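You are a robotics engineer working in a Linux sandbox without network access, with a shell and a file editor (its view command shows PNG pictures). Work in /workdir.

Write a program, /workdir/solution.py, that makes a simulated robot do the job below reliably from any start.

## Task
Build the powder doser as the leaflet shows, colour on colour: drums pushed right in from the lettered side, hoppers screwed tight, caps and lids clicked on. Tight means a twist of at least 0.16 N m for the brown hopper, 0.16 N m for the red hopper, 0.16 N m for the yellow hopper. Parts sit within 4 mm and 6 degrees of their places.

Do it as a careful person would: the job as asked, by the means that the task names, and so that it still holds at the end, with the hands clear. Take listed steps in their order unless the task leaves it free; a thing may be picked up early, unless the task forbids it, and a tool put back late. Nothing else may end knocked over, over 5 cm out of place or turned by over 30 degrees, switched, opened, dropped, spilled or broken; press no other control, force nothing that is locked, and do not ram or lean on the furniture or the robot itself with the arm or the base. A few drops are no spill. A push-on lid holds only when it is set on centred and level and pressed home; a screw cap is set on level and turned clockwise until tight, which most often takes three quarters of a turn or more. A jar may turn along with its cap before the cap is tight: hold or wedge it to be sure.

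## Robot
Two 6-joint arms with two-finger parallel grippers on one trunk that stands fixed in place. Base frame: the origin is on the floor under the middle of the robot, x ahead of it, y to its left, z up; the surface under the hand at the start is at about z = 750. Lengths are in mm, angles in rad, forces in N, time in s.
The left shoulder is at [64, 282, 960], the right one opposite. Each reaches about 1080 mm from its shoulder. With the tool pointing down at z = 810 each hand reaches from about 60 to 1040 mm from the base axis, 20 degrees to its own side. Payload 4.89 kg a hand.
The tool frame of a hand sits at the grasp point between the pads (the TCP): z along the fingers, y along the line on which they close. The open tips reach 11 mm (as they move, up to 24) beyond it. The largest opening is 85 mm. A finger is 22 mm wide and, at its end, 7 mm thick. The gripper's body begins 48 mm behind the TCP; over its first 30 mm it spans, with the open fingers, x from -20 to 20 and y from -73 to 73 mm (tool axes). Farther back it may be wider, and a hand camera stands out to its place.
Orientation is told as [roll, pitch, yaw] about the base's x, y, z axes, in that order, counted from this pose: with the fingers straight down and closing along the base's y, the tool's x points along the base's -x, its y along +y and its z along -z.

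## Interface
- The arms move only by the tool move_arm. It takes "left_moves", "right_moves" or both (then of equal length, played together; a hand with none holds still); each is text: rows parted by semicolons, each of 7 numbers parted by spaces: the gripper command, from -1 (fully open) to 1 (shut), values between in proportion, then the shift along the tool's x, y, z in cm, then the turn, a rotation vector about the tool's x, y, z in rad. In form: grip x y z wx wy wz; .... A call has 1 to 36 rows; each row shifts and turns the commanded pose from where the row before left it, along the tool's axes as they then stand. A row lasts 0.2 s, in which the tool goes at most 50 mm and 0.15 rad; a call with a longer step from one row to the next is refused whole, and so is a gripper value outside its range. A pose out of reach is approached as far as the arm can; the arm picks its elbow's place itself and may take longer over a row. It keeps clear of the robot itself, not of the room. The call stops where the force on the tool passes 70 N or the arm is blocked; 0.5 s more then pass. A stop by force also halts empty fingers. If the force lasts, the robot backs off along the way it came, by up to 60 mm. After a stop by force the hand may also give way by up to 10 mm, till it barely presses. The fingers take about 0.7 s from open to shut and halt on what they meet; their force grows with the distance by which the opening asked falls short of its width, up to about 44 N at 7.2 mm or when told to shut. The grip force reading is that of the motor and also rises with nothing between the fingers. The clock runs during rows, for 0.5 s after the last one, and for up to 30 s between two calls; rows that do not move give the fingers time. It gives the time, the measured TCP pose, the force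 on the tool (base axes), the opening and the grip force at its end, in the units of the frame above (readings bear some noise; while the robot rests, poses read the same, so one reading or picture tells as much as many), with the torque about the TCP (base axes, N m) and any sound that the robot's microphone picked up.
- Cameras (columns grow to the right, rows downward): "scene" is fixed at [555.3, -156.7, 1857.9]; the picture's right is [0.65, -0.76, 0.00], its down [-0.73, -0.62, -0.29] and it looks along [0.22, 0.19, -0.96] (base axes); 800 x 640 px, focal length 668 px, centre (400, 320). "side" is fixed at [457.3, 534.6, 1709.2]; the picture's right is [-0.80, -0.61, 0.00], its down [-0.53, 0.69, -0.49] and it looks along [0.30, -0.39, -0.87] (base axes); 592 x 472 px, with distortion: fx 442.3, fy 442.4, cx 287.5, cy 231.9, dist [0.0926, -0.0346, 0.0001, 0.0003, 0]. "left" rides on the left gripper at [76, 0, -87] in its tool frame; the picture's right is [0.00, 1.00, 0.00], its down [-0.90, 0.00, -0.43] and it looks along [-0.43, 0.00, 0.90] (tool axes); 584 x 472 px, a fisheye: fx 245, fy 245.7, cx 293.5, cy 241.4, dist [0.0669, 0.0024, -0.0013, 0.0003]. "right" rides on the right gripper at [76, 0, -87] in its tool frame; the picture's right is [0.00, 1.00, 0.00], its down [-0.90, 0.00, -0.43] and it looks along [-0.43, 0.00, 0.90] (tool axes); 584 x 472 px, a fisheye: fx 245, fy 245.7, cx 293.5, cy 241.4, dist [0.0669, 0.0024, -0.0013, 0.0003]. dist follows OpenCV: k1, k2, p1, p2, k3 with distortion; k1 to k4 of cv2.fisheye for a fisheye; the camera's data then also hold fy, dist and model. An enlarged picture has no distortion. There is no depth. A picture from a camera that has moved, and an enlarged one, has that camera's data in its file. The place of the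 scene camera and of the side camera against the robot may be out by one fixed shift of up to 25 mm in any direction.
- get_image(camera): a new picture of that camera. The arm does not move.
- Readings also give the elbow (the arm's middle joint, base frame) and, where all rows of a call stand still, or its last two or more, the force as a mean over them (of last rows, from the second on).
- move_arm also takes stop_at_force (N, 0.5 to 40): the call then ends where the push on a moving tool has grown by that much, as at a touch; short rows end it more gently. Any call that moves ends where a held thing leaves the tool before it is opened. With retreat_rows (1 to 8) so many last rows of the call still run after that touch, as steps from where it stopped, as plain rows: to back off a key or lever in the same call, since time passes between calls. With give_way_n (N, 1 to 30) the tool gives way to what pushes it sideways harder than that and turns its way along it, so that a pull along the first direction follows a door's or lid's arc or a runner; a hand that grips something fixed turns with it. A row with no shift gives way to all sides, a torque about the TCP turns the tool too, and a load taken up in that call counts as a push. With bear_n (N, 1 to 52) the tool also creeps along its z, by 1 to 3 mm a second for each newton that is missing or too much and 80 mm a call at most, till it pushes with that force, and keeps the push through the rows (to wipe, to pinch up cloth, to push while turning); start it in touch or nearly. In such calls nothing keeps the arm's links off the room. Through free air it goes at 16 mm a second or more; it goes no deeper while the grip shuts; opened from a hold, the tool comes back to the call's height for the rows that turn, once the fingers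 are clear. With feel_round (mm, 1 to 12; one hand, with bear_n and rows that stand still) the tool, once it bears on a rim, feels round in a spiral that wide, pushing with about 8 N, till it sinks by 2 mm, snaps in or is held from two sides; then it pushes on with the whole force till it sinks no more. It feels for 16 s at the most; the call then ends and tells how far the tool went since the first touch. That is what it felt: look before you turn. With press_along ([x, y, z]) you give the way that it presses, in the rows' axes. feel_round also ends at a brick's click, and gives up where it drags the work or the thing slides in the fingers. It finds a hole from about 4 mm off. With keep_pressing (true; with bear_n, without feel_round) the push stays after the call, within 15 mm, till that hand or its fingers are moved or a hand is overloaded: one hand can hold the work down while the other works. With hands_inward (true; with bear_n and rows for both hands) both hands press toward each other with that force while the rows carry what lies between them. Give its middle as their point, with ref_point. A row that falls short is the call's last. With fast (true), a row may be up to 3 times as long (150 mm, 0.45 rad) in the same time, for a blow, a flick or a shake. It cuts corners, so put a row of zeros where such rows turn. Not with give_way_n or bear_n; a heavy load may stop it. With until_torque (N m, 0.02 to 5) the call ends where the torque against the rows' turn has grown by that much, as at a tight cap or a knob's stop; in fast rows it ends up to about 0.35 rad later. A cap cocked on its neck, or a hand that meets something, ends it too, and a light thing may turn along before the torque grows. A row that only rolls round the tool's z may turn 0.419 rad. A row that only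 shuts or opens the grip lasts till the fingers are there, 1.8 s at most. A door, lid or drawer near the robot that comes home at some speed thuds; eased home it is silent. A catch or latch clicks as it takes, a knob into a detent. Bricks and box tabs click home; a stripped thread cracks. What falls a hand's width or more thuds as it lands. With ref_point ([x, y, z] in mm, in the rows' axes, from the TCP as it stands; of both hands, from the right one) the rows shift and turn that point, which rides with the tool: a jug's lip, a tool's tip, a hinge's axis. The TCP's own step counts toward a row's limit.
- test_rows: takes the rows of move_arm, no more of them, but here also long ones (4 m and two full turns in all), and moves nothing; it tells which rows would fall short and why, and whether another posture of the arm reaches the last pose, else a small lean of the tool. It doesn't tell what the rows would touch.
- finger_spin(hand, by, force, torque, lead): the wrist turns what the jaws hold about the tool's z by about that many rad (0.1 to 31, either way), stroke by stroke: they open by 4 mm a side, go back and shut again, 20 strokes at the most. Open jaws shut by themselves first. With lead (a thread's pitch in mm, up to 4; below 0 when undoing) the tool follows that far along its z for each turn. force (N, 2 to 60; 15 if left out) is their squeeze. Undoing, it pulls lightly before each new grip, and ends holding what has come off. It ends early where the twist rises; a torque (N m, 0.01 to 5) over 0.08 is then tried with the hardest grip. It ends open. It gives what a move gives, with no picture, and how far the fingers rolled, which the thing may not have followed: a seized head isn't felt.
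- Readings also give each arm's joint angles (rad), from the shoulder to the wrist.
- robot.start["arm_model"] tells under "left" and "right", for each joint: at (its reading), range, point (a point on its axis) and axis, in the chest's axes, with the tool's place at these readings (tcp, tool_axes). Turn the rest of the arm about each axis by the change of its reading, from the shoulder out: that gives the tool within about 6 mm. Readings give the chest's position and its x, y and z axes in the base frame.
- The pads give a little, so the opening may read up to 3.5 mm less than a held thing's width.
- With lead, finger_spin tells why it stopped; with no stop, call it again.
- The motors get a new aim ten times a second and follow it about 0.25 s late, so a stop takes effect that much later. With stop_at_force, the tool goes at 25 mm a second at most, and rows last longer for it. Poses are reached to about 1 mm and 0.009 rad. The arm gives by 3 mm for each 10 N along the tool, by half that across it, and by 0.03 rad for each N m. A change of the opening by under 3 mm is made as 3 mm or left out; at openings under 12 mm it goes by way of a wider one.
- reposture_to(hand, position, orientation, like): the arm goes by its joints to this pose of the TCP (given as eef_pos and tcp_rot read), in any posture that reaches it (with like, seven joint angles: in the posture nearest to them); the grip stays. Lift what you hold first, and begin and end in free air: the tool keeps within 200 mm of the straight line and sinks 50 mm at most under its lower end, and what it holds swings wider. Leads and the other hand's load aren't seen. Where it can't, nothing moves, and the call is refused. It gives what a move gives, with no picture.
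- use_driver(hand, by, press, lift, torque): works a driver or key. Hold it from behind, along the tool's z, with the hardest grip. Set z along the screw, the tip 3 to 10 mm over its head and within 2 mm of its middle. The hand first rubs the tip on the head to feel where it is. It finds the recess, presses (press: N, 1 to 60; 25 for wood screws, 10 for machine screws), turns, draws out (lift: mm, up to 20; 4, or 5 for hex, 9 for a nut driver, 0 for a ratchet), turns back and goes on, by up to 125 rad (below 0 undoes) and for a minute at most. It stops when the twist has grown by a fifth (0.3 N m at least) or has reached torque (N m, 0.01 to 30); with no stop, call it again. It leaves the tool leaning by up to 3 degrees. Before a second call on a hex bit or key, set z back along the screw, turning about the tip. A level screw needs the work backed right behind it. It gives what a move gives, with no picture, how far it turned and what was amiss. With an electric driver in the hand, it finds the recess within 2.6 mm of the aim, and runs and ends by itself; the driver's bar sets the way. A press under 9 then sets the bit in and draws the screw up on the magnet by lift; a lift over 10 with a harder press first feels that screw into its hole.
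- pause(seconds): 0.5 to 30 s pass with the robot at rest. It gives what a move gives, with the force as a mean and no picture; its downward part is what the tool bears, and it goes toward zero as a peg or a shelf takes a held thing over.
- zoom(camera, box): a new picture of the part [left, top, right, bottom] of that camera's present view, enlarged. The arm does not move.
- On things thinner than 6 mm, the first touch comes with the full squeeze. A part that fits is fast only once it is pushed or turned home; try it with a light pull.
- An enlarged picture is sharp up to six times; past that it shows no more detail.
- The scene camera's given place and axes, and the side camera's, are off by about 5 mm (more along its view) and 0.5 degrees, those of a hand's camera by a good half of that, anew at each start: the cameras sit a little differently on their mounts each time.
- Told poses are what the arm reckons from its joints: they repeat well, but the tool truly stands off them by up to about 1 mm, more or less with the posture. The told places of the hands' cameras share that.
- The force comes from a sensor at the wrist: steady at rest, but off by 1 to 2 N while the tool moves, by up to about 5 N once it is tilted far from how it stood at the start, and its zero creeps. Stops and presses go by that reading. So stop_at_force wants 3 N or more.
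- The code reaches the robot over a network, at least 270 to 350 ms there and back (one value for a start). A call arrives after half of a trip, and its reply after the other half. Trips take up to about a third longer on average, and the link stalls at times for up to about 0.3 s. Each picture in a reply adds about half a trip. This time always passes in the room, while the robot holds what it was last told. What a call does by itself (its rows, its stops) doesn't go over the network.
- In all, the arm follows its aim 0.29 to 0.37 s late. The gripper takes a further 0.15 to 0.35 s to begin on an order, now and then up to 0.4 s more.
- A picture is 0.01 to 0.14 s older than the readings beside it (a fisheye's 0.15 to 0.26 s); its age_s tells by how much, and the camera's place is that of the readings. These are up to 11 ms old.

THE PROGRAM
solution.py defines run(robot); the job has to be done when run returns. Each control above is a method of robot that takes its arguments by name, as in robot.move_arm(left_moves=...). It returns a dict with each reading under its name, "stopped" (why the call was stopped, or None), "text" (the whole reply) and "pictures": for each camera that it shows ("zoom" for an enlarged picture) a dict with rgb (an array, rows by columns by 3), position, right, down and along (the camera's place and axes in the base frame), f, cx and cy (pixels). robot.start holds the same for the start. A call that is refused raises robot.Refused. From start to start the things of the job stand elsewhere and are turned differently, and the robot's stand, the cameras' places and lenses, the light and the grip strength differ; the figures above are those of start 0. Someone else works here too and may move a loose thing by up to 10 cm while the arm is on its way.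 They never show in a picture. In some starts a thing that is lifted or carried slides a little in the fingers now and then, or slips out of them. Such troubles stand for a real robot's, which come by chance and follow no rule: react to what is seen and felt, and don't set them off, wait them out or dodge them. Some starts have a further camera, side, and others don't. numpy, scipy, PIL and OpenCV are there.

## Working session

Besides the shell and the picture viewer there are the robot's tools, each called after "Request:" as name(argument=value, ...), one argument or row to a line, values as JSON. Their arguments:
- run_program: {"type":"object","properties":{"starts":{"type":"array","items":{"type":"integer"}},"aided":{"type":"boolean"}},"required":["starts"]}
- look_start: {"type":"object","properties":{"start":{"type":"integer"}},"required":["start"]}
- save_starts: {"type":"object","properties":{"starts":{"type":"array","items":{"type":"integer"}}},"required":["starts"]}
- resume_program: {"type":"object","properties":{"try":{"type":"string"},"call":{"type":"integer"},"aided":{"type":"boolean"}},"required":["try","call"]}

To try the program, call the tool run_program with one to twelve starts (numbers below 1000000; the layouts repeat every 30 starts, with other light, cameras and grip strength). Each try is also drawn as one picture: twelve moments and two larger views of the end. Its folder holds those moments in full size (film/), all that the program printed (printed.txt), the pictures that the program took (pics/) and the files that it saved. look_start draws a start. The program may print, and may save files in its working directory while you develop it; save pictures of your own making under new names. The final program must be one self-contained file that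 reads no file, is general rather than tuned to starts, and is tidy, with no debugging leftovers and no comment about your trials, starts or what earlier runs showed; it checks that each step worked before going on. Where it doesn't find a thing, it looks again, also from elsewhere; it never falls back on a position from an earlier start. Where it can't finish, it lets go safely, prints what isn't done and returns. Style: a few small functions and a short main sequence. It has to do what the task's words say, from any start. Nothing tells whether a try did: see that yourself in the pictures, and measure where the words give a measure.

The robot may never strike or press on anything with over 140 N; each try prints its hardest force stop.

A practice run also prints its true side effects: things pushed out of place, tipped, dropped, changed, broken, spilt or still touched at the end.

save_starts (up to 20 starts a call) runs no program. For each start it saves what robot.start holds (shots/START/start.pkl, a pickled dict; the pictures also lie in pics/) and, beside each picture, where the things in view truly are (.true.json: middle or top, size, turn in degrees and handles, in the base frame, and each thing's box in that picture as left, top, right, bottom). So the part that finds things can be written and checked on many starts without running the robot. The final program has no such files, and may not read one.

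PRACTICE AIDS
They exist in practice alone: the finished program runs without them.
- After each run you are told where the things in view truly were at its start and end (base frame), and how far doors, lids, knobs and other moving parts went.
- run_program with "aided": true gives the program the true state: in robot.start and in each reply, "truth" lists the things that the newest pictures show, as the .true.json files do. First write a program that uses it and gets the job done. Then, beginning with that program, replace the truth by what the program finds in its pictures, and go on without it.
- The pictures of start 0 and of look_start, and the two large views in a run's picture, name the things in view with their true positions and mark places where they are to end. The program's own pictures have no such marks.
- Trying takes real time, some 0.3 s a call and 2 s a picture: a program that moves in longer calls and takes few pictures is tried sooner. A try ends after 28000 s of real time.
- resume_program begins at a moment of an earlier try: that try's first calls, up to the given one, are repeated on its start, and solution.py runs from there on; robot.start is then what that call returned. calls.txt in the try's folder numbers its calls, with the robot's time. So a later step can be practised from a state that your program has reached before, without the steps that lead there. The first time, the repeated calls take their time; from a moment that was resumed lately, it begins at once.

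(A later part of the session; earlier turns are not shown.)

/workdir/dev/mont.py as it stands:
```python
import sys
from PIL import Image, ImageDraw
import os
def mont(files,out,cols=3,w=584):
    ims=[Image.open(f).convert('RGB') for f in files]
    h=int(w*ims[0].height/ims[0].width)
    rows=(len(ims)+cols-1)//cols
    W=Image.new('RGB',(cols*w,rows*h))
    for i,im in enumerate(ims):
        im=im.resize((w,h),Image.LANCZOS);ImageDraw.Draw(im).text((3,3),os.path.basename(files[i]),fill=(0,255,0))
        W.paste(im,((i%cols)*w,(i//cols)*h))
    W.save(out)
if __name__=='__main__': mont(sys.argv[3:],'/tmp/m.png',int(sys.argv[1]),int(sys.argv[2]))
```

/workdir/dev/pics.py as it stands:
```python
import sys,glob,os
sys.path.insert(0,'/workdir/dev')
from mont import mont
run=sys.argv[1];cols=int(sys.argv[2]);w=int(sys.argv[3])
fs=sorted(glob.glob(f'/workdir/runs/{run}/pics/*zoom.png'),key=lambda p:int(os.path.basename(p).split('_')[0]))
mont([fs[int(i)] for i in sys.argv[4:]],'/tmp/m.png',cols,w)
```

View /tmp/m.png

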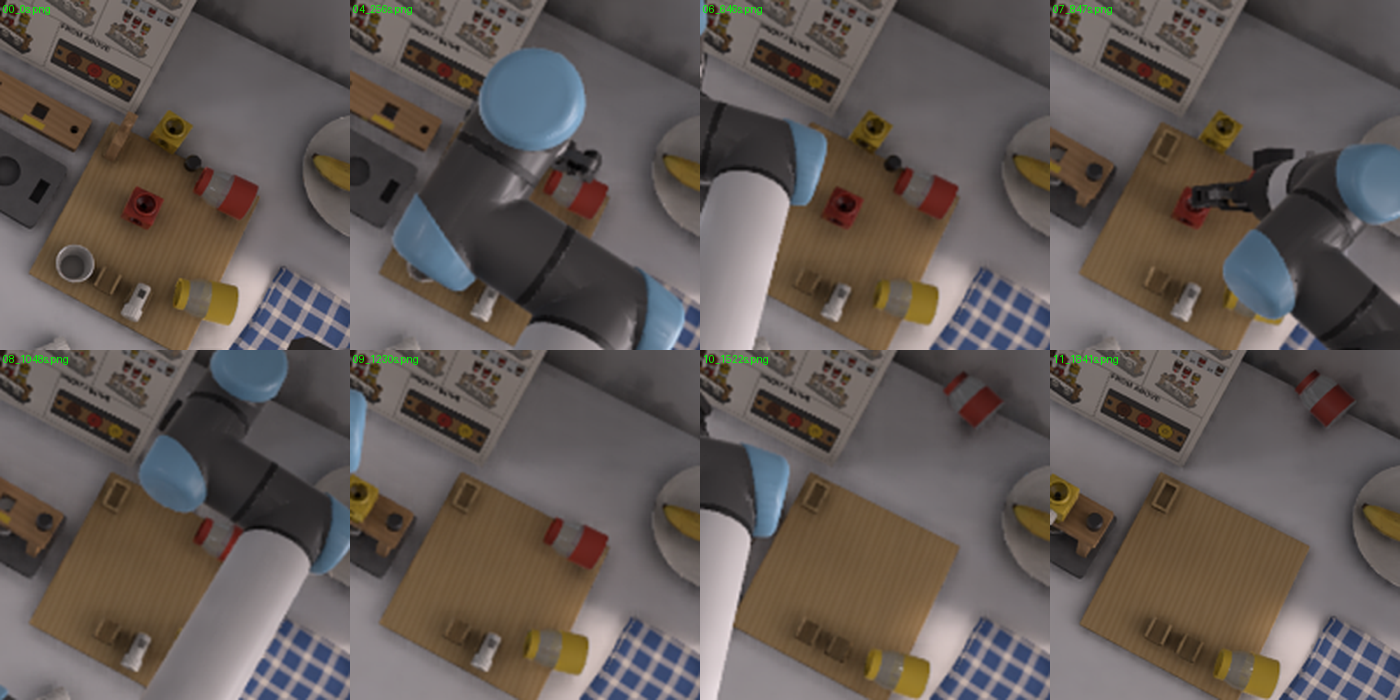

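```bash
cd /workdir; grep -h "clasp .* drum" runs/04[12]*/log.txt runs/03[34]*/log.txt | awk '{print $8, $10, $(NF-0)}' > /dev/null; for f in runs/04[12]_*/log.txt; do grep -B3 -A2 "clasp .* drum" $f | grep "examine drum\|clasp\|in hand" | cut -c1-200 | awk -v f=$(basename $(dirname $f)) '/examine/{e=$0; sub(/.*n[0-9] /,"",e); sub(/ moved.*/,"",e)} /clasp/{c=$0; sub(/.*gap/,"",c); sub(/ F .*/,"",c); p=$3} /in hand/{h=$0; sub(/.*slid/,"",h); sub(/true.*/,"",h); print f,p,e,c,h}'; done | awk '{print}' | grep " 77[4-9]\.[0-9]*\] \[" | cut -c1-170; python dev/pics.py 042_start28 3 460 204 205 206 207 208
```

```text
041_start30 p224 [ 744.9 -296.2  777.9] [0.3 0.2 0. ]  25.5/26.4 lean 0.27 [ 736.1 -301.3  798.2]  [-0.8 -0.4  1.7] [-0.   0.7 -0.1] 
041_start31 p200 [ 694.7 -344.3  775.8] [ 0.5 -0.5 -0.1]  26.0/26.4 lean 0.27 [ 684.6 -349.5  796. ]  [-0.2  0.6  0.6] [ 0.  -0.   0.1] 
041_start35 p183 [633.2 375.8 775.7] [-0.6 -0.  -3.5]  25.7/26.4 lean 0.01 [622.7 376.7 792.5]  [-0.4 -0.2  0.3] [-0.  -0.6 -0.1] 
041_start36 p187 [651.2 301.4 775.8] [0.4 0.1 0.3]  25.2/26.4 lean 0.01 [641.5 301.3 791.6]  [ 0.2 -0.1 -0.7] [ 0.  -0.9 -0. ] 
041_start36 p200 [ 646.4 -346.5  775.8] [-0.1 -0.5 -0.2]  26.0/26.4 lean 0.26 [ 635.6 -350.9  795.3]  [-0.1 -0.7  0.3] [ 0.   0.1 -0. ] 
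041_start38 p205 [ 645.6 -245.6  774.8] [ 1.7 -0.1  0.1]  26.0/26.4 lean 0.29 [ 635.2 -251.   793.7]  [-0.4 -0.  -0.5] [ 0.  -0.2 -0.1] 
041_start41 p195 [645.6 409.  776.3] [ 0.2 -0.4 -0. ]  25.6/26.4 lean 0.01 [635.2 409.4 792.1]  [-0.3 -0.3 -0.4] [-0.  -0.1 -0.1] 
041_start41 p208 [ 652.5 -240.9  775.1] [-0.  -0.3 -0. ]  25.6/26.4 lean 0.00 [ 642.5 -240.9  791.8]  [ 0.3 -0.1  0.3] [ 0.  -0.6 -0.1] 
041_start43 p193 [631.  375.5 775.8] [ 0.1 -0.2 -0.7]  26.0/26.4 lean 0.26 [620.4 370.1 795.3]  [-0.3  0.2 -0.2] [ 0.   0.1 -0.2] 
041_start43 p206 [ 654.  -286.3  775.6] [ 0.6 -0.6 -0.1]  25.7/26.4 lean 0.27 [ 643.6 -290.9  794.9]  [-0.3 -0.  -0.3] [ 0.  -0.1  0. ] 
041_start44 p186 [605.6 357.8 775.9] [-0.2 -0.1  1.6]  25.5/26.4 lean 0.01 [594.9 357.5 792.3]  [-0.9  0.6 -0.3] [ 0.  -0.8  0.1] 
041_start44 p199 [ 595.6 -294.2  775.1] [ 0.1 -0.6 -0.1]  26.0/26.4 lean 0.26 [ 585.2 -299.4  795. ]  [-0.3  0.4  0.7] [ 0.  -0.1  0.1] 
042_start20 p178 [ 694.5 -399.5  775.5] [ 0.3 -0.2  1.3]  26.0/26.4 lean 0.26 [ 683.8 -394.3  796. ]  [-0.7  0.3  0.5] [-0.  -0.2  0.1] 
042_start20 p191 [694.7 210.  776.2] [-0.1 -0.4 -0.1]  25.2/26.4 lean 0.01 [684.3 209.9 793.6]  [-0.   0.2  0.8] [-0.  -0.2  0. ] 
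042_start20 p206 [ 695.6 -449.5  775.4] [ 0.  -0.4  1.1]  25.6/26.4 lean 0.01 [ 685.6 -449.3  791.4]  [-0.3 -0.   0. ] [-0.   0.1  0.1] 
042_start23 p206 [ 670.4 -443.1  775.1] [-0.2 -0.4  1. ]  26.5/26.4 lean 0.26 [ 660.2 -449.   795.1]  [0.1 0.9 1.1] [ 0.  -0.1 -0.2] 
042_start24 p183 [ 631.4 -287.8  774.8] [-0.8 -0.1 -1.6]  25.8/26.4 lean 0.28 [ 622.3 -281.2  794.6]  [ 0.3 -0.6 -0.7] [-0.  -0.5 -0.1] 
042_start24 p213 [ 628.  -338.9  774.8] [-0.2 -0.3 -0.2]  25.5/26.4 lean 0.01 [ 617.3 -338.7  791.7]  [-1.2 -1.   1.9] [-0.  3.  0.] 
042_start25 p216 [ 644.2 -294.8  775.8] [ 0.1 -0.6 -0.1]  25.6/26.4 lean 0.27 [ 628.2 -295.2  795. ]  [-0.5  0.   0.4] [-0. -0. -0.] 
042_start26 p197 [ 696.4 -295.   775.5] [-0.2 -0.2  0. ]  25.5/26.4 lean 0.79 [ 673.6 -295.   789.7]  [-0.6  0.1  0.3] [0.  0.2 0. ] 
042_start28 p206 [695.8 260.8 776.5] [-0.2 -0.2 -0.2]  28.7/26.4 lean 0.01 [686.4 260.7 792.7]  [-0.6  0.9  2.4] [0.  9.5 0.1] 
042_start29 p193 [675.8 273.2 775.3] [-0.1 -0.2 -2.7]  25.5/26.4 lean 0.01 [665.9 274.  791. ]  [ 0.1 -0.3 -0.3] [-0.  -0.3  0.1] 
```

View /tmp/m.png

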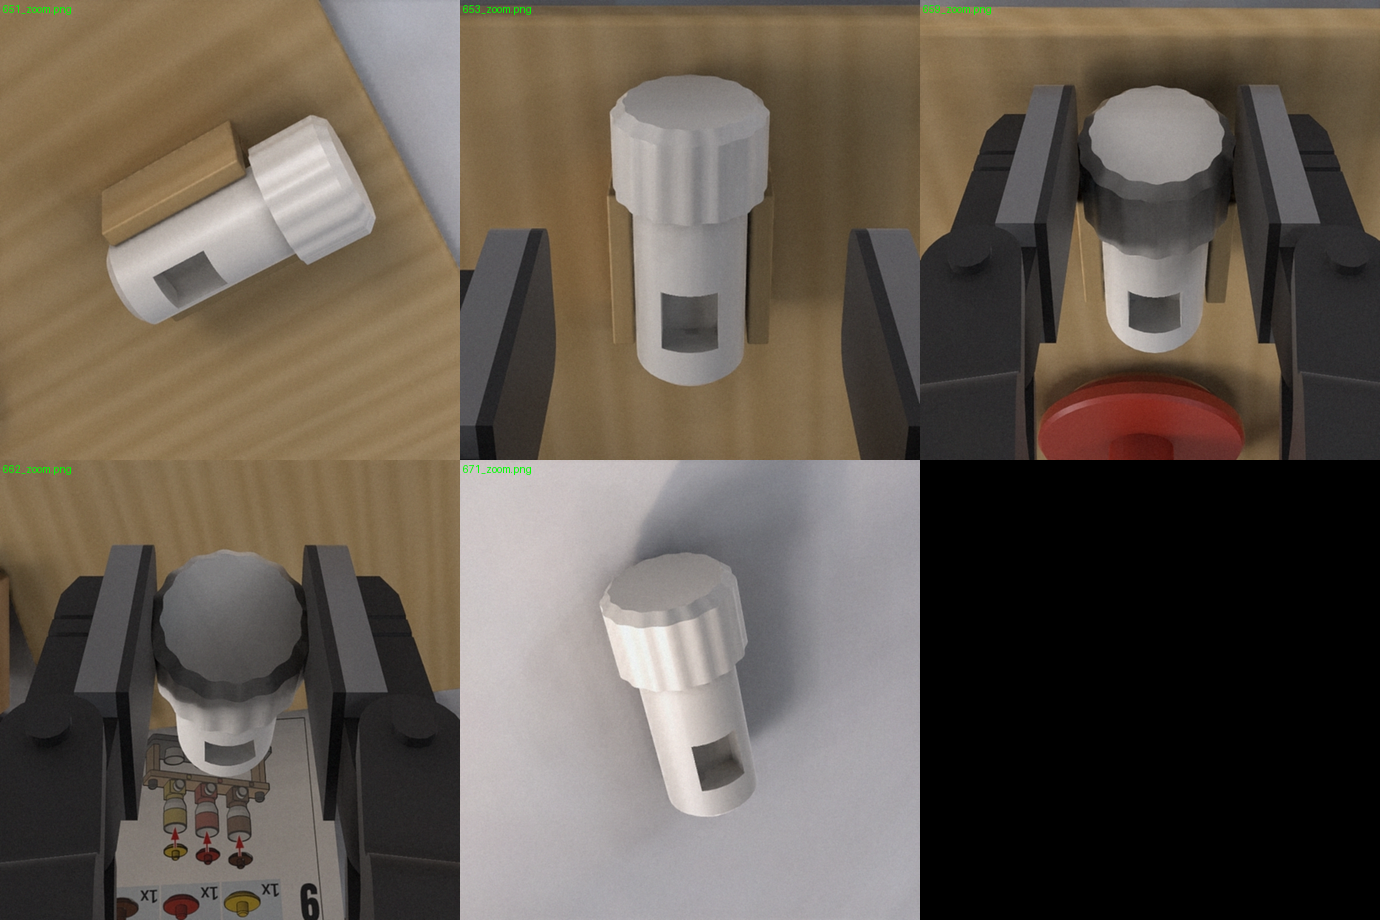

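```bash
cd /workdir; cat dev/src/25_parts.py
```

```text
# ---------------------------------------------------------------- the parts

QUARTER = np.pi / 2
STATIONS = {"brown": 85.0, "red": 0.0, "yellow": -85.0}
POSTS = (145.0, -145.0)
AXLE = turn(Y, QUARTER)
UPRIGHT, UPSIDE_DOWN, LYING = np.eye(4), turn(X, np.pi), turn(X, QUARTER)
ROUND = [turn(Z, a) for a in around(24)]


@dataclass(eq=False)
class Kind:
    """A sort of part."""

    name: str
    solid: Solid
    rests: list  # the ways it can lie
    sector: float  # how far it can turn about its own z before it looks alike; 0 for a round part
    pinches: list  # closing axis, width, point gripped, depths of the tips past it (best first), drawback
    spins: list  # turns that leave it the same
    twins: list  # motions that hardly change its looks
    lead: float = 0.0  # how far from its seat it first meets its host
    proud: float = 0.0  # how far from its seat it is let go, to be driven home
    brinks: tuple = ()  # ways to stand it on edge so that it settles upright when let go

    @property
    def seatings(self):
        """The turns in which it can take its seat.  A drum is free to turn there; its pocket is best up."""
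        return np.array(self.twins if self is DRUM else self.spins)

    def grounded(self, T):
        """The pose turned like T, with its middle over the origin and its lowest point at height 0."""
        R = pose(R=T[:3, :3])
        x, y, _ = apply(R, self.solid.middle)
        return shift(-x, -y, -apply(R, self.solid.hull)[:, 2].min()) @ R

    @cached_property
    def turns(self):
        """Its rests, at headings that lie some 7 mm apart at its rim."""
        found = []
        for rest in self.rests:
            sector = self.sector if abs(rest[2, 2]) > 0.999 else 2 * np.pi
            found += [turn(Z, a) @ self.grounded(rest) for a in spaced(-sector / 2, sector / 2, 7 / self.solid.radius)]
        return np.array(found)

    @cached_property
    def stances(self):
        """All the ways it can be set down, apart from its heading; the brinks come last."""
        poses = np.array([self.grounded(rest @ twin) for rest in self.rests for twin in self.twins])
        distinct = np.unique(np.rint(poses[:, 2, :3] * 50).astype(int), axis=0, return_index=True)[1]
        return np.array([*poses[np.sort(distinct)], *map(self.grounded, self.brinks)])

    @property
    def landings(self):
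        """For each stance, the one in which it comes to rest."""
        return np.r_[np.arange(len(self.stances) - len(self.brinks)), np.zeros(len(self.brinks), int)]

    def obscurity(self, grip):
        """Seen through its mouth, a glass part is hard to measure."""
        return float(bool(self.solid.glass) and angle_between(apply(grip, EYE) - self.solid.middle, Z) < 0.7)

    @cached_property
    def grips(self):
        """Tool poses in the part's frame that can hold it, with their widths and drawbacks."""
        found = []
        for axis, width, point, depths, drawback in self.pinches:
            for pitch, (rank, depth) in product(around(24), enumerate(depths)):
                grip = pose(point) @ swing(Y, axis) @ turn(Y, pitch) @ shift(z=depth - tip(width))
                found += [(G, width, drawback + 0.3 * rank + self.obscurity(G)) for G in (grip, grip @ turn(Z, np.pi))
                          if not fouls(apply(inv(G), self.solid.hull[::2]), width)]
        return [np.array(column) for column in zip(*found)]


PLINTH = Kind(
    "plinth",
    Solid([Box((110, 330), (0, 16), rounded=10)],
          [*(rod(23.4, (6, 16), (0, y)) for y in STATIONS.values()),
           *(Box((36.8, 16.8), (6, 16), (0, y)) for y in POSTS)]),
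    rests=[UPRIGHT], sector=QUARTER, pinches=[], spins=[UPRIGHT], twins=[UPRIGHT])
BRIDGE = Kind(
    "bridge",
    Solid([Box((56, 324), (0, 16), rounded=5)],
          [Box((22.8, 22.8), (0, 16), (0, y)) for y in STATIONS.values()] + [rod(6.5, (0, 16), (0, y)) for y in POSTS],
          [side for y in STATIONS.values()
           for side in loop((-25.8, y - 18, 16), (-15.8, y - 18, 16), (-15.8, y + 18, 16), (-25.8, y + 18, 16))]),
    rests=[UPRIGHT], sector=QUARTER, pinches=[(X, 56, (0, y, 8), (5, 2), abs(y) / 30) for y in (-30, 0, 30)],
    spins=[UPRIGHT], twins=[UPRIGHT], lead=26)
POST = Kind(
    "upright",
    Solid([Box((54, 16), (0, 68.5)), Box((36, 16), (-10, 0)), Lathe([(0, 68), (6, 68), (6, 94), (4.2, 96), (0, 96)])]),
    rests=[UPRIGHT, LYING, AXLE], sector=np.pi,
    pinches=[(Y, 16, (0, 0, 52), (14, 6), 0), (X, 54, (0, 0, 48), (10, 4, 1), 0.5), (X, 54, (0, 0, 22), (4, -2), 3)],
    spins=ROUND[::12], twins=[UPRIGHT], lead=10)
CUP = Kind(
    "cup",
    Solid([Lathe([(0, 0), (20.5, 0), (22.3, 1.5), (22.3, 12), (26.7, 35.8), (24.4, 35.8), (20, 12), (18.3, 3), (0, 3)],
                 smooth=(3, 6))]),
    rests=[UPRIGHT, turn(X, 1.44), UPSIDE_DOWN], sector=0,
    pinches=[(Y, 53.4, (0, 0, 34), (14, 9), 0), (Y, 44.6, (0, 0, 7), (4, 1), 3)],
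    spins=ROUND, twins=[UPRIGHT, shift(z=36) @ UPSIDE_DOWN], lead=10)
CAP = Kind(
    "cap",
    Solid([Lathe([(7.3, 0), (11.3, 0), (11.3, 14.2), (8.5, 17), (0, 17), (0, 13), (6.25, 13), (6.25, 1.3)])]),
    rests=[UPRIGHT, LYING, UPSIDE_DOWN], sector=0,
    pinches=[(Y, 22.6, (0, 0, 8.5), (5.5, 3, 1, -1.5), 0), (Z, 17, (0, 0, 8.5), (6, 0, -4), 3)],
    spins=ROUND, twins=[UPRIGHT, shift(z=17) @ UPSIDE_DOWN], lead=9, proud=1.5)
HOUSING = Kind(
    "housing",
    Solid([Box((43.6, 43.6), (0.2, 33.8), rounded=1), Box((22, 22), (-14, 1)),
           Lathe([(0, 33), (17, 33), (17, 34), (17, 42.5), (15.5, 44), (0, 44)], smooth=(4,))],
          [Lathe([(0, 44), (13.7, 44), (13.7, 36), (4, 27), (4, 20), (0, 20)]),
           Lathe([(0, -21.8), (11.9, -21.8), (10.4, -20.3), (10.4, 16), (0, 16)], shift(z=17) @ AXLE)]),
    rests=[UPRIGHT, LYING, UPSIDE_DOWN], sector=QUARTER,
    pinches=[(Y, 43.6, (0, 0, 17), (9, 3), 0), (X, 43.6, (0, 0, 17), (9, 3), 0.3)],
    spins=[UPRIGHT], twins=ROUND[::6], lead=14)
DRUM = Kind(
    "drum",
    Solid([Lathe([(0, -16), (11.5, -16), (13.2, -14.2), (13.2, 0), (10, 0), (10, 35), (8.3, 36.7), (0, 36.7)], AXLE)],
          marks=loop(*[(x, side * y, np.sqrt(100 - y * y))
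                       for x, side in ((15.7, 1), (27.7, -1)) for y in (-5, 0, 5)])),
    rests=[turn(Y, 0.09), inv(AXLE)], sector=2 * np.pi,
    pinches=[(turn(X, a)[:3, 1], *pinch) for a in around(24)[:12] for pinch in
             ((26.4, (-10, 0, 0), (8, 4), 0), (20, (16, 0, 0), (8, 4), 0.6), (20, (29, 0, 0), (4, 1), 3))]
    + [(X, 52.7, (10.35, 0, 0), (5, 0, -3), 3)],
    spins=[UPRIGHT], twins=[turn(X, a) for a in around(18)], lead=36.7, proud=11)
HOPPER = Kind(
    "hopper",
    Solid([Lathe([(17.5, 0.8), (21.4, 0.8), (21.4, 12.1), (17.8, 12.1)]),
           Lathe([(28.3, 41), (28.3, 77.3), (27.6, 77.3), (27, 72), (27, 55), (27.6, 41)], smooth=(2, 3, 4, 5))],
          glass=[Lathe([(20, 12), (28, 32), (28, 79.6), (26, 79.6), (26, 32), (18, 12)])]),
    rests=[UPRIGHT, LYING, UPSIDE_DOWN], sector=0,
    pinches=[(Y, 56.4, (0, 0, 62), (10, 5), 0), (Y, 56.4, (0, 0, 46), (10, 5), 0.1), (Z, 78.8, (0, 0, 40.2), (-8,), 2)],
    spins=ROUND, twins=[UPRIGHT, shift(z=118.3) @ UPSIDE_DOWN], lead=8.7, proud=4.3)
LID = Kind(
    "lid",
    Solid([Lathe([(0, -6), (22, -6), (24, -4), (24, 0), (28.8, 0), (28.8, 3.5), (27.5, 4.8), (9, 4.8), (9, 18.5),
                  (7.2, 20.3), (0, 20.3)], smooth=(6,))]),
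    rests=[UPRIGHT, turn(X, np.pi - 0.64), UPSIDE_DOWN], sector=0,
    pinches=[(Y, 18, (0, 0, 13), (5.5, 3, 0.5), 0), (Y, 57.6, (0, 0, 2), (6, 3), 1)],
    spins=ROUND, twins=[UPRIGHT], lead=6, proud=1.4, brinks=(turn(X, 1.25),))


class Part:
    """One thing of the kit, and the seat that it is to take in its host."""

    def __init__(self, kind, paint, host=None, seat=(0, 0, 0)):
        self.kind, self.solid, self.paint, self.host, self.seat = kind, kind.solid, paint, host, pose(seat)
        self.station = seat[1] + (host.station if host else 0)
        self.pose, self.doubted = None, False
        self.built, self.fast, self.done = not host, not kind.proud, not host  # set in; driven home; seen to be home
        self.tries, self.misgivings = 8, 0  # steps that may yet be spent on it; pictures of it in hand that left doubt

    def __str__(self):
        return f"{self.paint} {self.kind.name}" if self.paint in STATIONS else self.kind.name

    def at(self, T):
        """The part as it would be at another pose."""
        double = copy(self)
        double.pose = T
        return double

    @property
    def middle(self):
        return apply(self.pose, self.solid.middle)

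    @property
    def hull(self):
        return apply(self.pose, self.solid.hull)

    @property
    def way_out(self):
        return self.host.pose[:3, :3] @ (-X if self.kind is DRUM else Z)

    def goal(self, out=0.0):
        """Its pose when it stands so far out of its seat."""
        return pose(out * self.way_out) @ self.host.pose @ self.seat

    @property
    def berths(self):
        """Poses that it may have in its seat or on the way in; a drum droops as it comes out."""
        if not self.built or not self.host:
            return []
        if self.kind is not DRUM:
            return [self.goal(out) for out in {0, self.kind.proud}]
        return [self.goal() @ turn(Y, -1.2 / (33.5 - out)) @ shift(x=-out) for out in range(0, 30, 4)]

    def errors(self):
        """How far it stands out of its seat, how far beside it, and by what angle it is turned from it."""
        goal = self.goal()
        offset = self.middle - apply(goal, self.solid.middle)
        axis = 0 if self.kind is DRUM else 2
        angle = angle_between(goal[:3, axis], self.pose[:3, axis])
        if self.kind.sector and self.kind is not DRUM:
            angle = norm(rotvec(inv(goal) @ self.pose @ self.kind.spins), axis=1).min()
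        return offset @ self.way_out, norm(np.cross(offset, self.way_out)), angle

    def sink(self, out=0.0):
        """Takes it to have been driven in till it stands so far out."""
        self.pose = pose((out - self.errors()[0]) * self.way_out) @ self.pose

    @property
    def engaged(self):
        """Whether it still sticks in its seat, however little."""
        out, aside, _ = self.errors() if self.host.built else (np.inf, 0, 0)
        return -5 < out < self.kind.lead and aside < 12

    @property
    def entered(self):
        out, aside, angle = self.errors()
        return out < self.kind.proud + max(3.5, self.kind.lead / 4) and aside < 5 and angle < 0.17

    @property
    def home(self):
        if not self.built or not self.host:
            return self.built
        out, aside, angle = self.errors()
        return self.fast and np.hypot(out, aside) < (2.3 if self.kind is DRUM else 3.0) and angle < 0.085

    @property
    def finished(self):
        return self.done and not self.doubted and (not self.host or self.host.finished)


def kit():
    """All parts, in the order of the leaflet."""
    plinth = Part(PLINTH, "slate")
    bridge = Part(BRIDGE, "beech", plinth, (0, 0, 86))
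    colours = sorted(STATIONS, key=lambda colour: abs(STATIONS[colour]))
    housings = [Part(HOUSING, colour, bridge, (0, STATIONS[colour], 16)) for colour in colours]
    hoppers = [Part(HOPPER, housing.paint, housing, (0, 0, 34.5)) for housing in housings]
    return [plinth, *(Part(CUP, "white", plinth, (0, STATIONS[colour], 6)) for colour in colours),
            *(Part(POST, "beech", plinth, (0, y, 16)) for y in POSTS), bridge,
            *(Part(CAP, "black", bridge, (0, y, 16.5)) for y in POSTS), *housings,
            *(Part(DRUM, "white", housing, (-22, 0, 17)) for housing in housings), *hoppers,
            *(Part(LID, hopper.paint, hopper, (0, 0, 77.7)) for hopper in hoppers)]
```

```bash
cd /workdir; cat dev/src/30_arm.py dev/src/50_map.py
```

```text
# ---------------------------------------------------------------- arms

BASE = np.array([60.0, 420.0, 960.0])
UPPER_ARM, FOREARM, WRIST_ASIDE, WRIST_OUT, HAND = 425.0, 392.0, 134.0, 100.0, 242.0
WIDEST, SLACK = 85.0, 11.0
EYE = np.array([76.0, 0.0, -87.0])  # about where the camera rides on the gripper
SPRING = 0.3  # how far the arm gives for each newton


class Mishap(Exception):
    """Something did not go as planned."""


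def tip(gap):
    """How far the fingertips stand beyond the TCP at this opening."""
    return np.sqrt(57.5 ** 2 - (gap / 2 - 5.5) ** 2) - 32.5


def hand_boxes(gap):
    """The gripper as boxes (low corner, high corner) in the tool frame; the fingers come first."""
    y, z = gap / 2, tip(gap)
    finger = np.array([[(-11, y, z - 37.5), (11, y + 7, z)],
                       [(-7.5, y + 7, z - 38), (7.5, y + 15, z - 6.5)],
                       [(-19.5, y, -62), (19.5, y + 18, z - 37.5)],
                       [(-15, y + 18, -62), (15, y + 33, z - 42)]])
    body = [[(-20, -42, -100), (20, 42, -48)], [(-15, -73, -95), (15, 73, -58)],
            [(-56, -38, -125), (38, 38, -82)], [(38, -16, -125), (98, 16, -82)]]
    return np.vstack([finger, np.sort(finger * [1, -1, 1], 1), body])


def swept_boxes(width):
    """The room that the gripper takes while it closes on, or lets go of, something of this width."""
    shut, ajar = hand_boxes(width), hand_boxes(min(width + SLACK, WIDEST) if width else 0)
    return np.stack([np.minimum(shut, ajar)[:, 0], np.maximum(shut, ajar)[:, 1]], 1)


def fouls(points, width):
    """Whether the gripper would meet any of these points (tool frame) on its way to a grip."""
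    low, high = swept_boxes(width + 1.5).transpose(1, 0, 2)[:, :, None]
    return bool(((points > low - [1.5, 0, 999]) & (points < high + [1.5, 0, 1.5])).all(-1).any())


@cache
def hand_points(width):
    """Points along the edges and over the ends of the gripper's boxes."""
    points = []
    for i, (low, high) in enumerate(swept_boxes(width)):
        axes = [np.linspace(a, b, int((b - a) / (5 if i in (0, 1, 4, 5) else 14)) + 2) for a, b in zip(low, high)]
        p = grid(*axes)
        points.append(p[(p[:, 2] == high[2]) | (np.sum((p == low) | (p == high), 1) >= 2)])
    return np.vstack(points)


def lean(tools):
    return angle_between(tools[..., :3, 2], -Z)


def aimed(yaw, tilt=0.0, toward=0.0):
    """The tool pointing down, turned by `yaw`, then leant so that it points toward a heading."""
    return turn([np.sin(toward), -np.cos(toward), 0], tilt) @ turn(Z, yaw) @ pose(R=DOWN)


def fingertip(aims, point, push):
    """Tool poses, turned like the aims, that bring the edge of the shut fingertips leading a push to a point."""
    edges = np.clip(100 * aims[:, :3, 0] @ push, -11, 11)
    return np.array([pose(point) @ aim @ shift(-edge, 0, -tip(0)) for aim, edge in zip(aims, edges)])


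class Posture:
    """The arm's joints for tool poses, and the strain of getting there (inf: out of reach)."""

    def __init__(self, side, tools):
        mirror = np.array([1, side, 1])
        along, across = tools[..., :3, 2] * mirror, tools[..., :3, 0] * mirror
        wrist = tools[..., :3, 3] * mirror - BASE - HAND * along
        span = np.maximum(np.hypot(wrist[..., 0], wrist[..., 1]), WRIST_ASIDE + 1)
        swing = heading(wrist) + np.arcsin(WRIST_ASIDE / span)
        out = np.stack([np.cos(swing), np.sin(swing), 0 * swing], -1)
        aside = np.cross(Z, out)
        spindle = unit(np.cross(along, aside))
        knuckle = wrist - WRIST_OUT * spindle + WRIST_ASIDE * aside
        ahead, up = np.sum(knuckle * out, -1), knuckle[..., 2]
        cosine = (ahead ** 2 + up ** 2 - UPPER_ARM ** 2 - FOREARM ** 2) / (2 * UPPER_ARM * FOREARM)
        bend = np.arccos(np.clip(cosine, -1, 1))
        lift = np.arctan2(ahead, up) - np.arctan2(FOREARM * np.sin(bend), UPPER_ARM + FOREARM * np.cos(bend))
        elbow = UPPER_ARM * (np.sin(lift)[..., None] * out + np.cos(lift)[..., None] * Z)
        self.neutral = -spindle * mirror
        self.roll = side * np.arctan2(np.sum(np.cross(spindle, across) * along, -1), -np.sum(spindle * across, -1))
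        sideways = np.abs(np.sum(along * aside, -1))
        fine = (bend > 0.22) & (bend < 2.7) & (ahead > 130) & (sideways < 0.93) & (np.abs(self.roll) < 2.95)
        strain = 3 * np.maximum(0.6 - bend, 0) + 0.04 * self.roll ** 2 + 5 * np.maximum(sideways - 0.75, 0)
        self.strain = np.where(fine, strain, np.inf)
        links = [wrist + 105 * along, wrist + 50 * along, wrist, wrist - WRIST_OUT * spindle, knuckle]
        links += [knuckle + t * (elbow - knuckle) for t in (0.2, 0.4, 0.6, 0.8, 1.0)]
        self.links = (np.stack(links, -2) + BASE) * mirror
        self.radii = np.array([42, 45, 60, 60, 62, 48, 48, 48, 48, 70])


class Arm:
    """One arm with its gripper and camera; remembers the latest readings."""

    def __init__(self, robot, name):
        self.robot, self.name, self.side = robot, name, 1 if name == "left" else -1
        self.load = self.grip = self.other = None  # the part held, the tool's pose in its frame, the other arm
        self.opening, self.width, self.staying, self.snaps = WIDEST, 0.0, False, 0
        self.rest = pose((430, 520 * self.side, 1050), DOWN)
        self.read(robot.start)
        self.lens = robot.start["pictures"][name]
        self.camera = Camera(inv(self.pose) @ camera_pose(self.lens))

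    def read(self, reply):
        told = {key[len(self.name) + 1:]: value for key, value in reply.items() if key.startswith(self.name + "_")}
        self.pose = pose(told["eef_pos"], Rotation.from_euler("xyz", told["tcp_rot"]).as_matrix() @ DOWN)
        self.force, self.gap, self.stopped = np.array(told["wrist_force"]), told["finger_gap"], reply["stopped"] or ""
        self.snaps += any("heard" in row and "snap" in row for row in reply["text"].splitlines())
        if self.load:
            self.load.pose = self.pose @ inv(self.grip)
            if self.gap < 4:
                lost, self.load = self.load, None
                raise Mishap(f"the {lost} slipped out of the fingers")

    def posture(self, tools):
        return Posture(self.side, tools)

    def play(self, steps, **options):
        """Plays steps, each a pose relative to the one before; false if the robot stopped early."""
        grip = 1 - 2 * self.opening / WIDEST
        rows = [" ".join(f"{v:.5f}" for v in (grip, *step[:3, 3] / 10, *rotvec(step))) for step in steps]
        for first in range(0, len(rows), 36):
            self.read(self.robot.move_arm(**{self.name + "_moves": ";".join(rows[first:first + 36])}, **options))
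            if "left the tool" in self.stopped:
                self.read(self.robot.pause(seconds=1))
                raise Mishap(f"something slipped in the {self.name} hand")
            if self.stopped:
                return False
        return True

    def between(self, a, b, fractions):
        """Poses on the straight way from a to b, with the wrist rolling within its range."""
        t = np.asarray(fractions)[:, None]
        way = np.tile(np.eye(4), (len(t), 1, 1))
        way[:, :3, 3] = a[:3, 3] * (1 - t) + b[:3, 3] * t
        way[:, :3, 2] = along = unit(a[:3, 2] * (1 - t) + b[:3, 2] * t)
        roll = self.posture(a).roll * (1 - t) + self.posture(b).roll * t
        way[:, :3, 0] = Rotation.from_rotvec(-along * roll).apply(self.posture(way).neutral)
        way[:, :3, 1] = np.cross(along, way[:, :3, 0])
        return way

    def move(self, *goals, step=45.0, **options):
        """Goes through the goals in straight lines, by at most `step` a row, and eases to a halt."""
        way = [self.pose]
        for goal in goals:
            fine = [way[-1], *self.between(way[-1], goal, np.linspace(0, 1, 21)[1:])]
            hops = inv(fine[:-1]) @ fine[1:]
            rows = 20 * max(norm(hops[:, :3, 3], axis=1).max() / step, norm(rotvec(hops), axis=1).max() / 0.14)
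            count = max(1, int(np.ceil(rows)))
            ticks = np.arange(1.0, count + 1)
            if goal is goals[-1] and rows * step > 12 and step > 6:
                ticks = np.r_[ticks[:-1], count - 0.25, count - 0.04, count]
            way += list(self.between(way[-1], goal, ticks / count))
        return self.play(inv(way[:-1]) @ way[1:], **options)

    def go(self, *goals, **options):
        """A move that is meant to get through; a short one with a load is made warily."""
        if self.load and norm((self.pose - goals[-1])[:3, 3]) < 60 and len(goals) == 1:
            options.update(stop_at_force=15)
        if not self.move(*goals, **options) or norm((self.pose - goals[-1])[:3, 3]) > 20:
            raise Mishap(f"the {self.name} arm was held up ({self.stopped or 'out of reach'})")

    def settle(self, goal):
        """Goes to a nearby goal and takes up what error is left."""
        for _ in range(2):
            if stride(self.pose, goal) > 1.1:
                self.go(goal, step=15)

    def feel(self, goal, force, step=1.5):
        """Creeps toward a goal and eases off at a touch; true if it touched."""
        start, before = self.pose, self.force
        if self.move(goal, step=step, stop_at_force=force):
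            return False
        back = unit((start - goal)[:3, 3])
        self.move(pose(back * np.clip(SPRING * ((self.force - before) @ back - 2), 0, 8)) @ self.pose, step=5)
        return True

    def wriggle(self, way):
        """Bears along a way and feels round in a spiral, till what it holds sinks in."""
        self.play([np.eye(4)] * 3, bear_n=10, feel_round=3, press_along=(way @ self.pose[:3, :3]).tolist())

    def jaws(self, opening):
        self.opening = float(np.clip(opening, 0, WIDEST))
        self.play([np.eye(4)] * 2)

    def foresee(self, tool):
        """A blank view, as the hand camera would have it past its load from this pose."""
        axes = dict(zip(("right", "down", "along", "position"), (tool @ self.camera.told)[:3].T))
        view = View({"rgb": np.zeros((200, 200, 3)), "f": 90, "cx": 100, "cy": 100, **axes}, self.camera, self.gap)
        return view.behind([(self.load.solid, tool @ inv(self.grip))])

    def picture(self, points, margin=12.0):
        """An enlarged picture from the hand camera that takes in these points."""
        p = apply(inv(self.pose @ self.camera.mount), points)
        slopes = np.clip(p[:, :2] / np.maximum(p[:, 2:], 1), -1.4, 1.4)
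        middle = (slopes.max(0) + slopes.min(0)) / 2
        half = max(np.ptp(slopes, axis=0).max() / 2 + margin / np.median(p[:, 2]), 0.2)
        rim = middle + half * np.array([(-1, -1), (-1, 1), (1, -1), (1, 1)])
        off = norm(rim, axis=1, keepdims=True)
        angle = np.arctan(off)
        bent = angle * np.polyval([*self.lens["dist"][::-1], 1], angle ** 2)
        pixels = rim / off * bent * self.lens["f"] + [self.lens["cx"], self.lens["cy"]]
        box = np.clip([*pixels.min(0), *pixels.max(0)], 0, self.lens["rgb"].shape[1::-1] * 2)
        picture = self.robot.zoom(camera=self.name, box=[int(round(v)) for v in box])["pictures"]["zoom"]
        return View(picture, self.camera, self.gap)


# ---------------------------------------------------------------- the table


class Relief:
    """A map of heights, and the risk of being at a place near them."""

    CORNER, CELL, SHAPE = np.array([250.0, -850.0]), 2.0, (550, 850)
    # Room kept sideways, room kept above, and the cost of having less.
    MARGINS = ((2, 1.0, 12.0), (4, 2.5, 1.2), (10, 2.5, 0.4), (20, -25.0, 0.4))

    def __init__(self, heights):
        self.heights, self.wider = heights, {}

    @classmethod
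    def cells(cls, points):
        index = np.clip(np.rint((points[..., :2] - cls.CORNER) / cls.CELL), 0, np.subtract(cls.SHAPE, 1)).astype(int)
        return index[..., 0], index[..., 1]

    @classmethod
    def of(cls, points):
        heights = np.zeros(cls.SHAPE, np.float32)
        np.maximum.at(heights, cls.cells(points), points[:, 2])
        return cls(heights)

    def grown(self, radius):
        if radius not in self.wider:
            size = 2 * int(radius / self.CELL) + 1
            shape = cv2.MORPH_ELLIPSE if radius < 12 else cv2.MORPH_RECT
            self.wider[radius] = cv2.dilate(self.heights, cv2.getStructuringElement(shape, (size, size)))
        return self.wider[radius]

    def depth(self, points, radius):
        """How far the deepest of some points lies below the heights within a radius of it."""
        return (self.grown(radius)[self.cells(points)] - points[..., 2]).max(-1)

    def risk(self, points):
        cells, z = self.cells(points), points[..., 2]
        depths = [((self.grown(radius)[cells] - z).max(-1) + room, cost) for radius, room, cost in self.MARGINS]
        return sum(cost * np.clip(depth / 3, 0, 1) for depth, cost in depths) + np.maximum(depths[0][0], 0)


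def blanked(view, parts):
    view = view.behind([])
    view.free = view.free.copy()
    for part in parts:
        if view.sees(part.hull[::9]).any():
            view.blank(part.hull[::3])
    return view


def behind(heights):
    """What may stand unseen behind tall things: they are taken to go on rising."""
    tall = cv2.morphologyEx(np.where(heights > TABLE + 85, heights, 0), cv2.MORPH_CLOSE, np.ones((13, 13)))
    tall = cv2.morphologyEx(tall, cv2.MORPH_OPEN, np.ones((1, 5)))
    for _ in range(50):
        tall[1:] = np.maximum(tall[1:], (tall[:-1] + 2 * Relief.CELL) * (tall[:-1] > 0))
    return np.minimum(tall, TABLE + 280)


def chart(views, skyline, parts):
    """The relief of all but the parts, and where the table top is bare."""
    views, skyline = ([blanked(view, parts) for view in group] for group in (views, skyline))
    bare, board = np.zeros((2, *Relief.SHAPE), np.float32)
    for view in views:
        where = Relief.CORNER, Relief.CELL, Relief.SHAPE, TABLE + 6
        colours = view.level(view.image, *where) / (view.white * view.camera.cast).astype(np.float32)
        free = view.level(cv2.erode(view.free, np.ones((5, 5))), *where)
        bare += free * likeness(colours, "white")
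        board += free * likeness(colours, "beech")
    lead = cv2.GaussianBlur(board - bare, (0, 0), 0.7) + 0.03 * cv2.GaussianBlur(board - bare, (0, 0), 8)
    known = np.vstack([part.hull for part in parts])
    low, tall = stereo(views, known, 2), stereo(views + skyline, known, 5)
    cloud = np.vstack([low[low[:, 2] < TABLE + 58], tall[tall[:, 2] > TABLE + 50]])
    things = cv2.morphologyEx(Relief.of(cloud).heights, cv2.MORPH_CLOSE, np.ones((5, 5)))
    things[things < TABLE + 18] = 0
    things[cv2.boxFilter(np.sign(things), -1, (25, 25), normalize=False) < 20] = 0  # specks are false matches
    heights = np.maximum(np.maximum(things, behind(things)), TABLE + 10 * (lead > 0)).astype(np.float32)
    return heights, (lead < -0.3) & (heights == TABLE)
```

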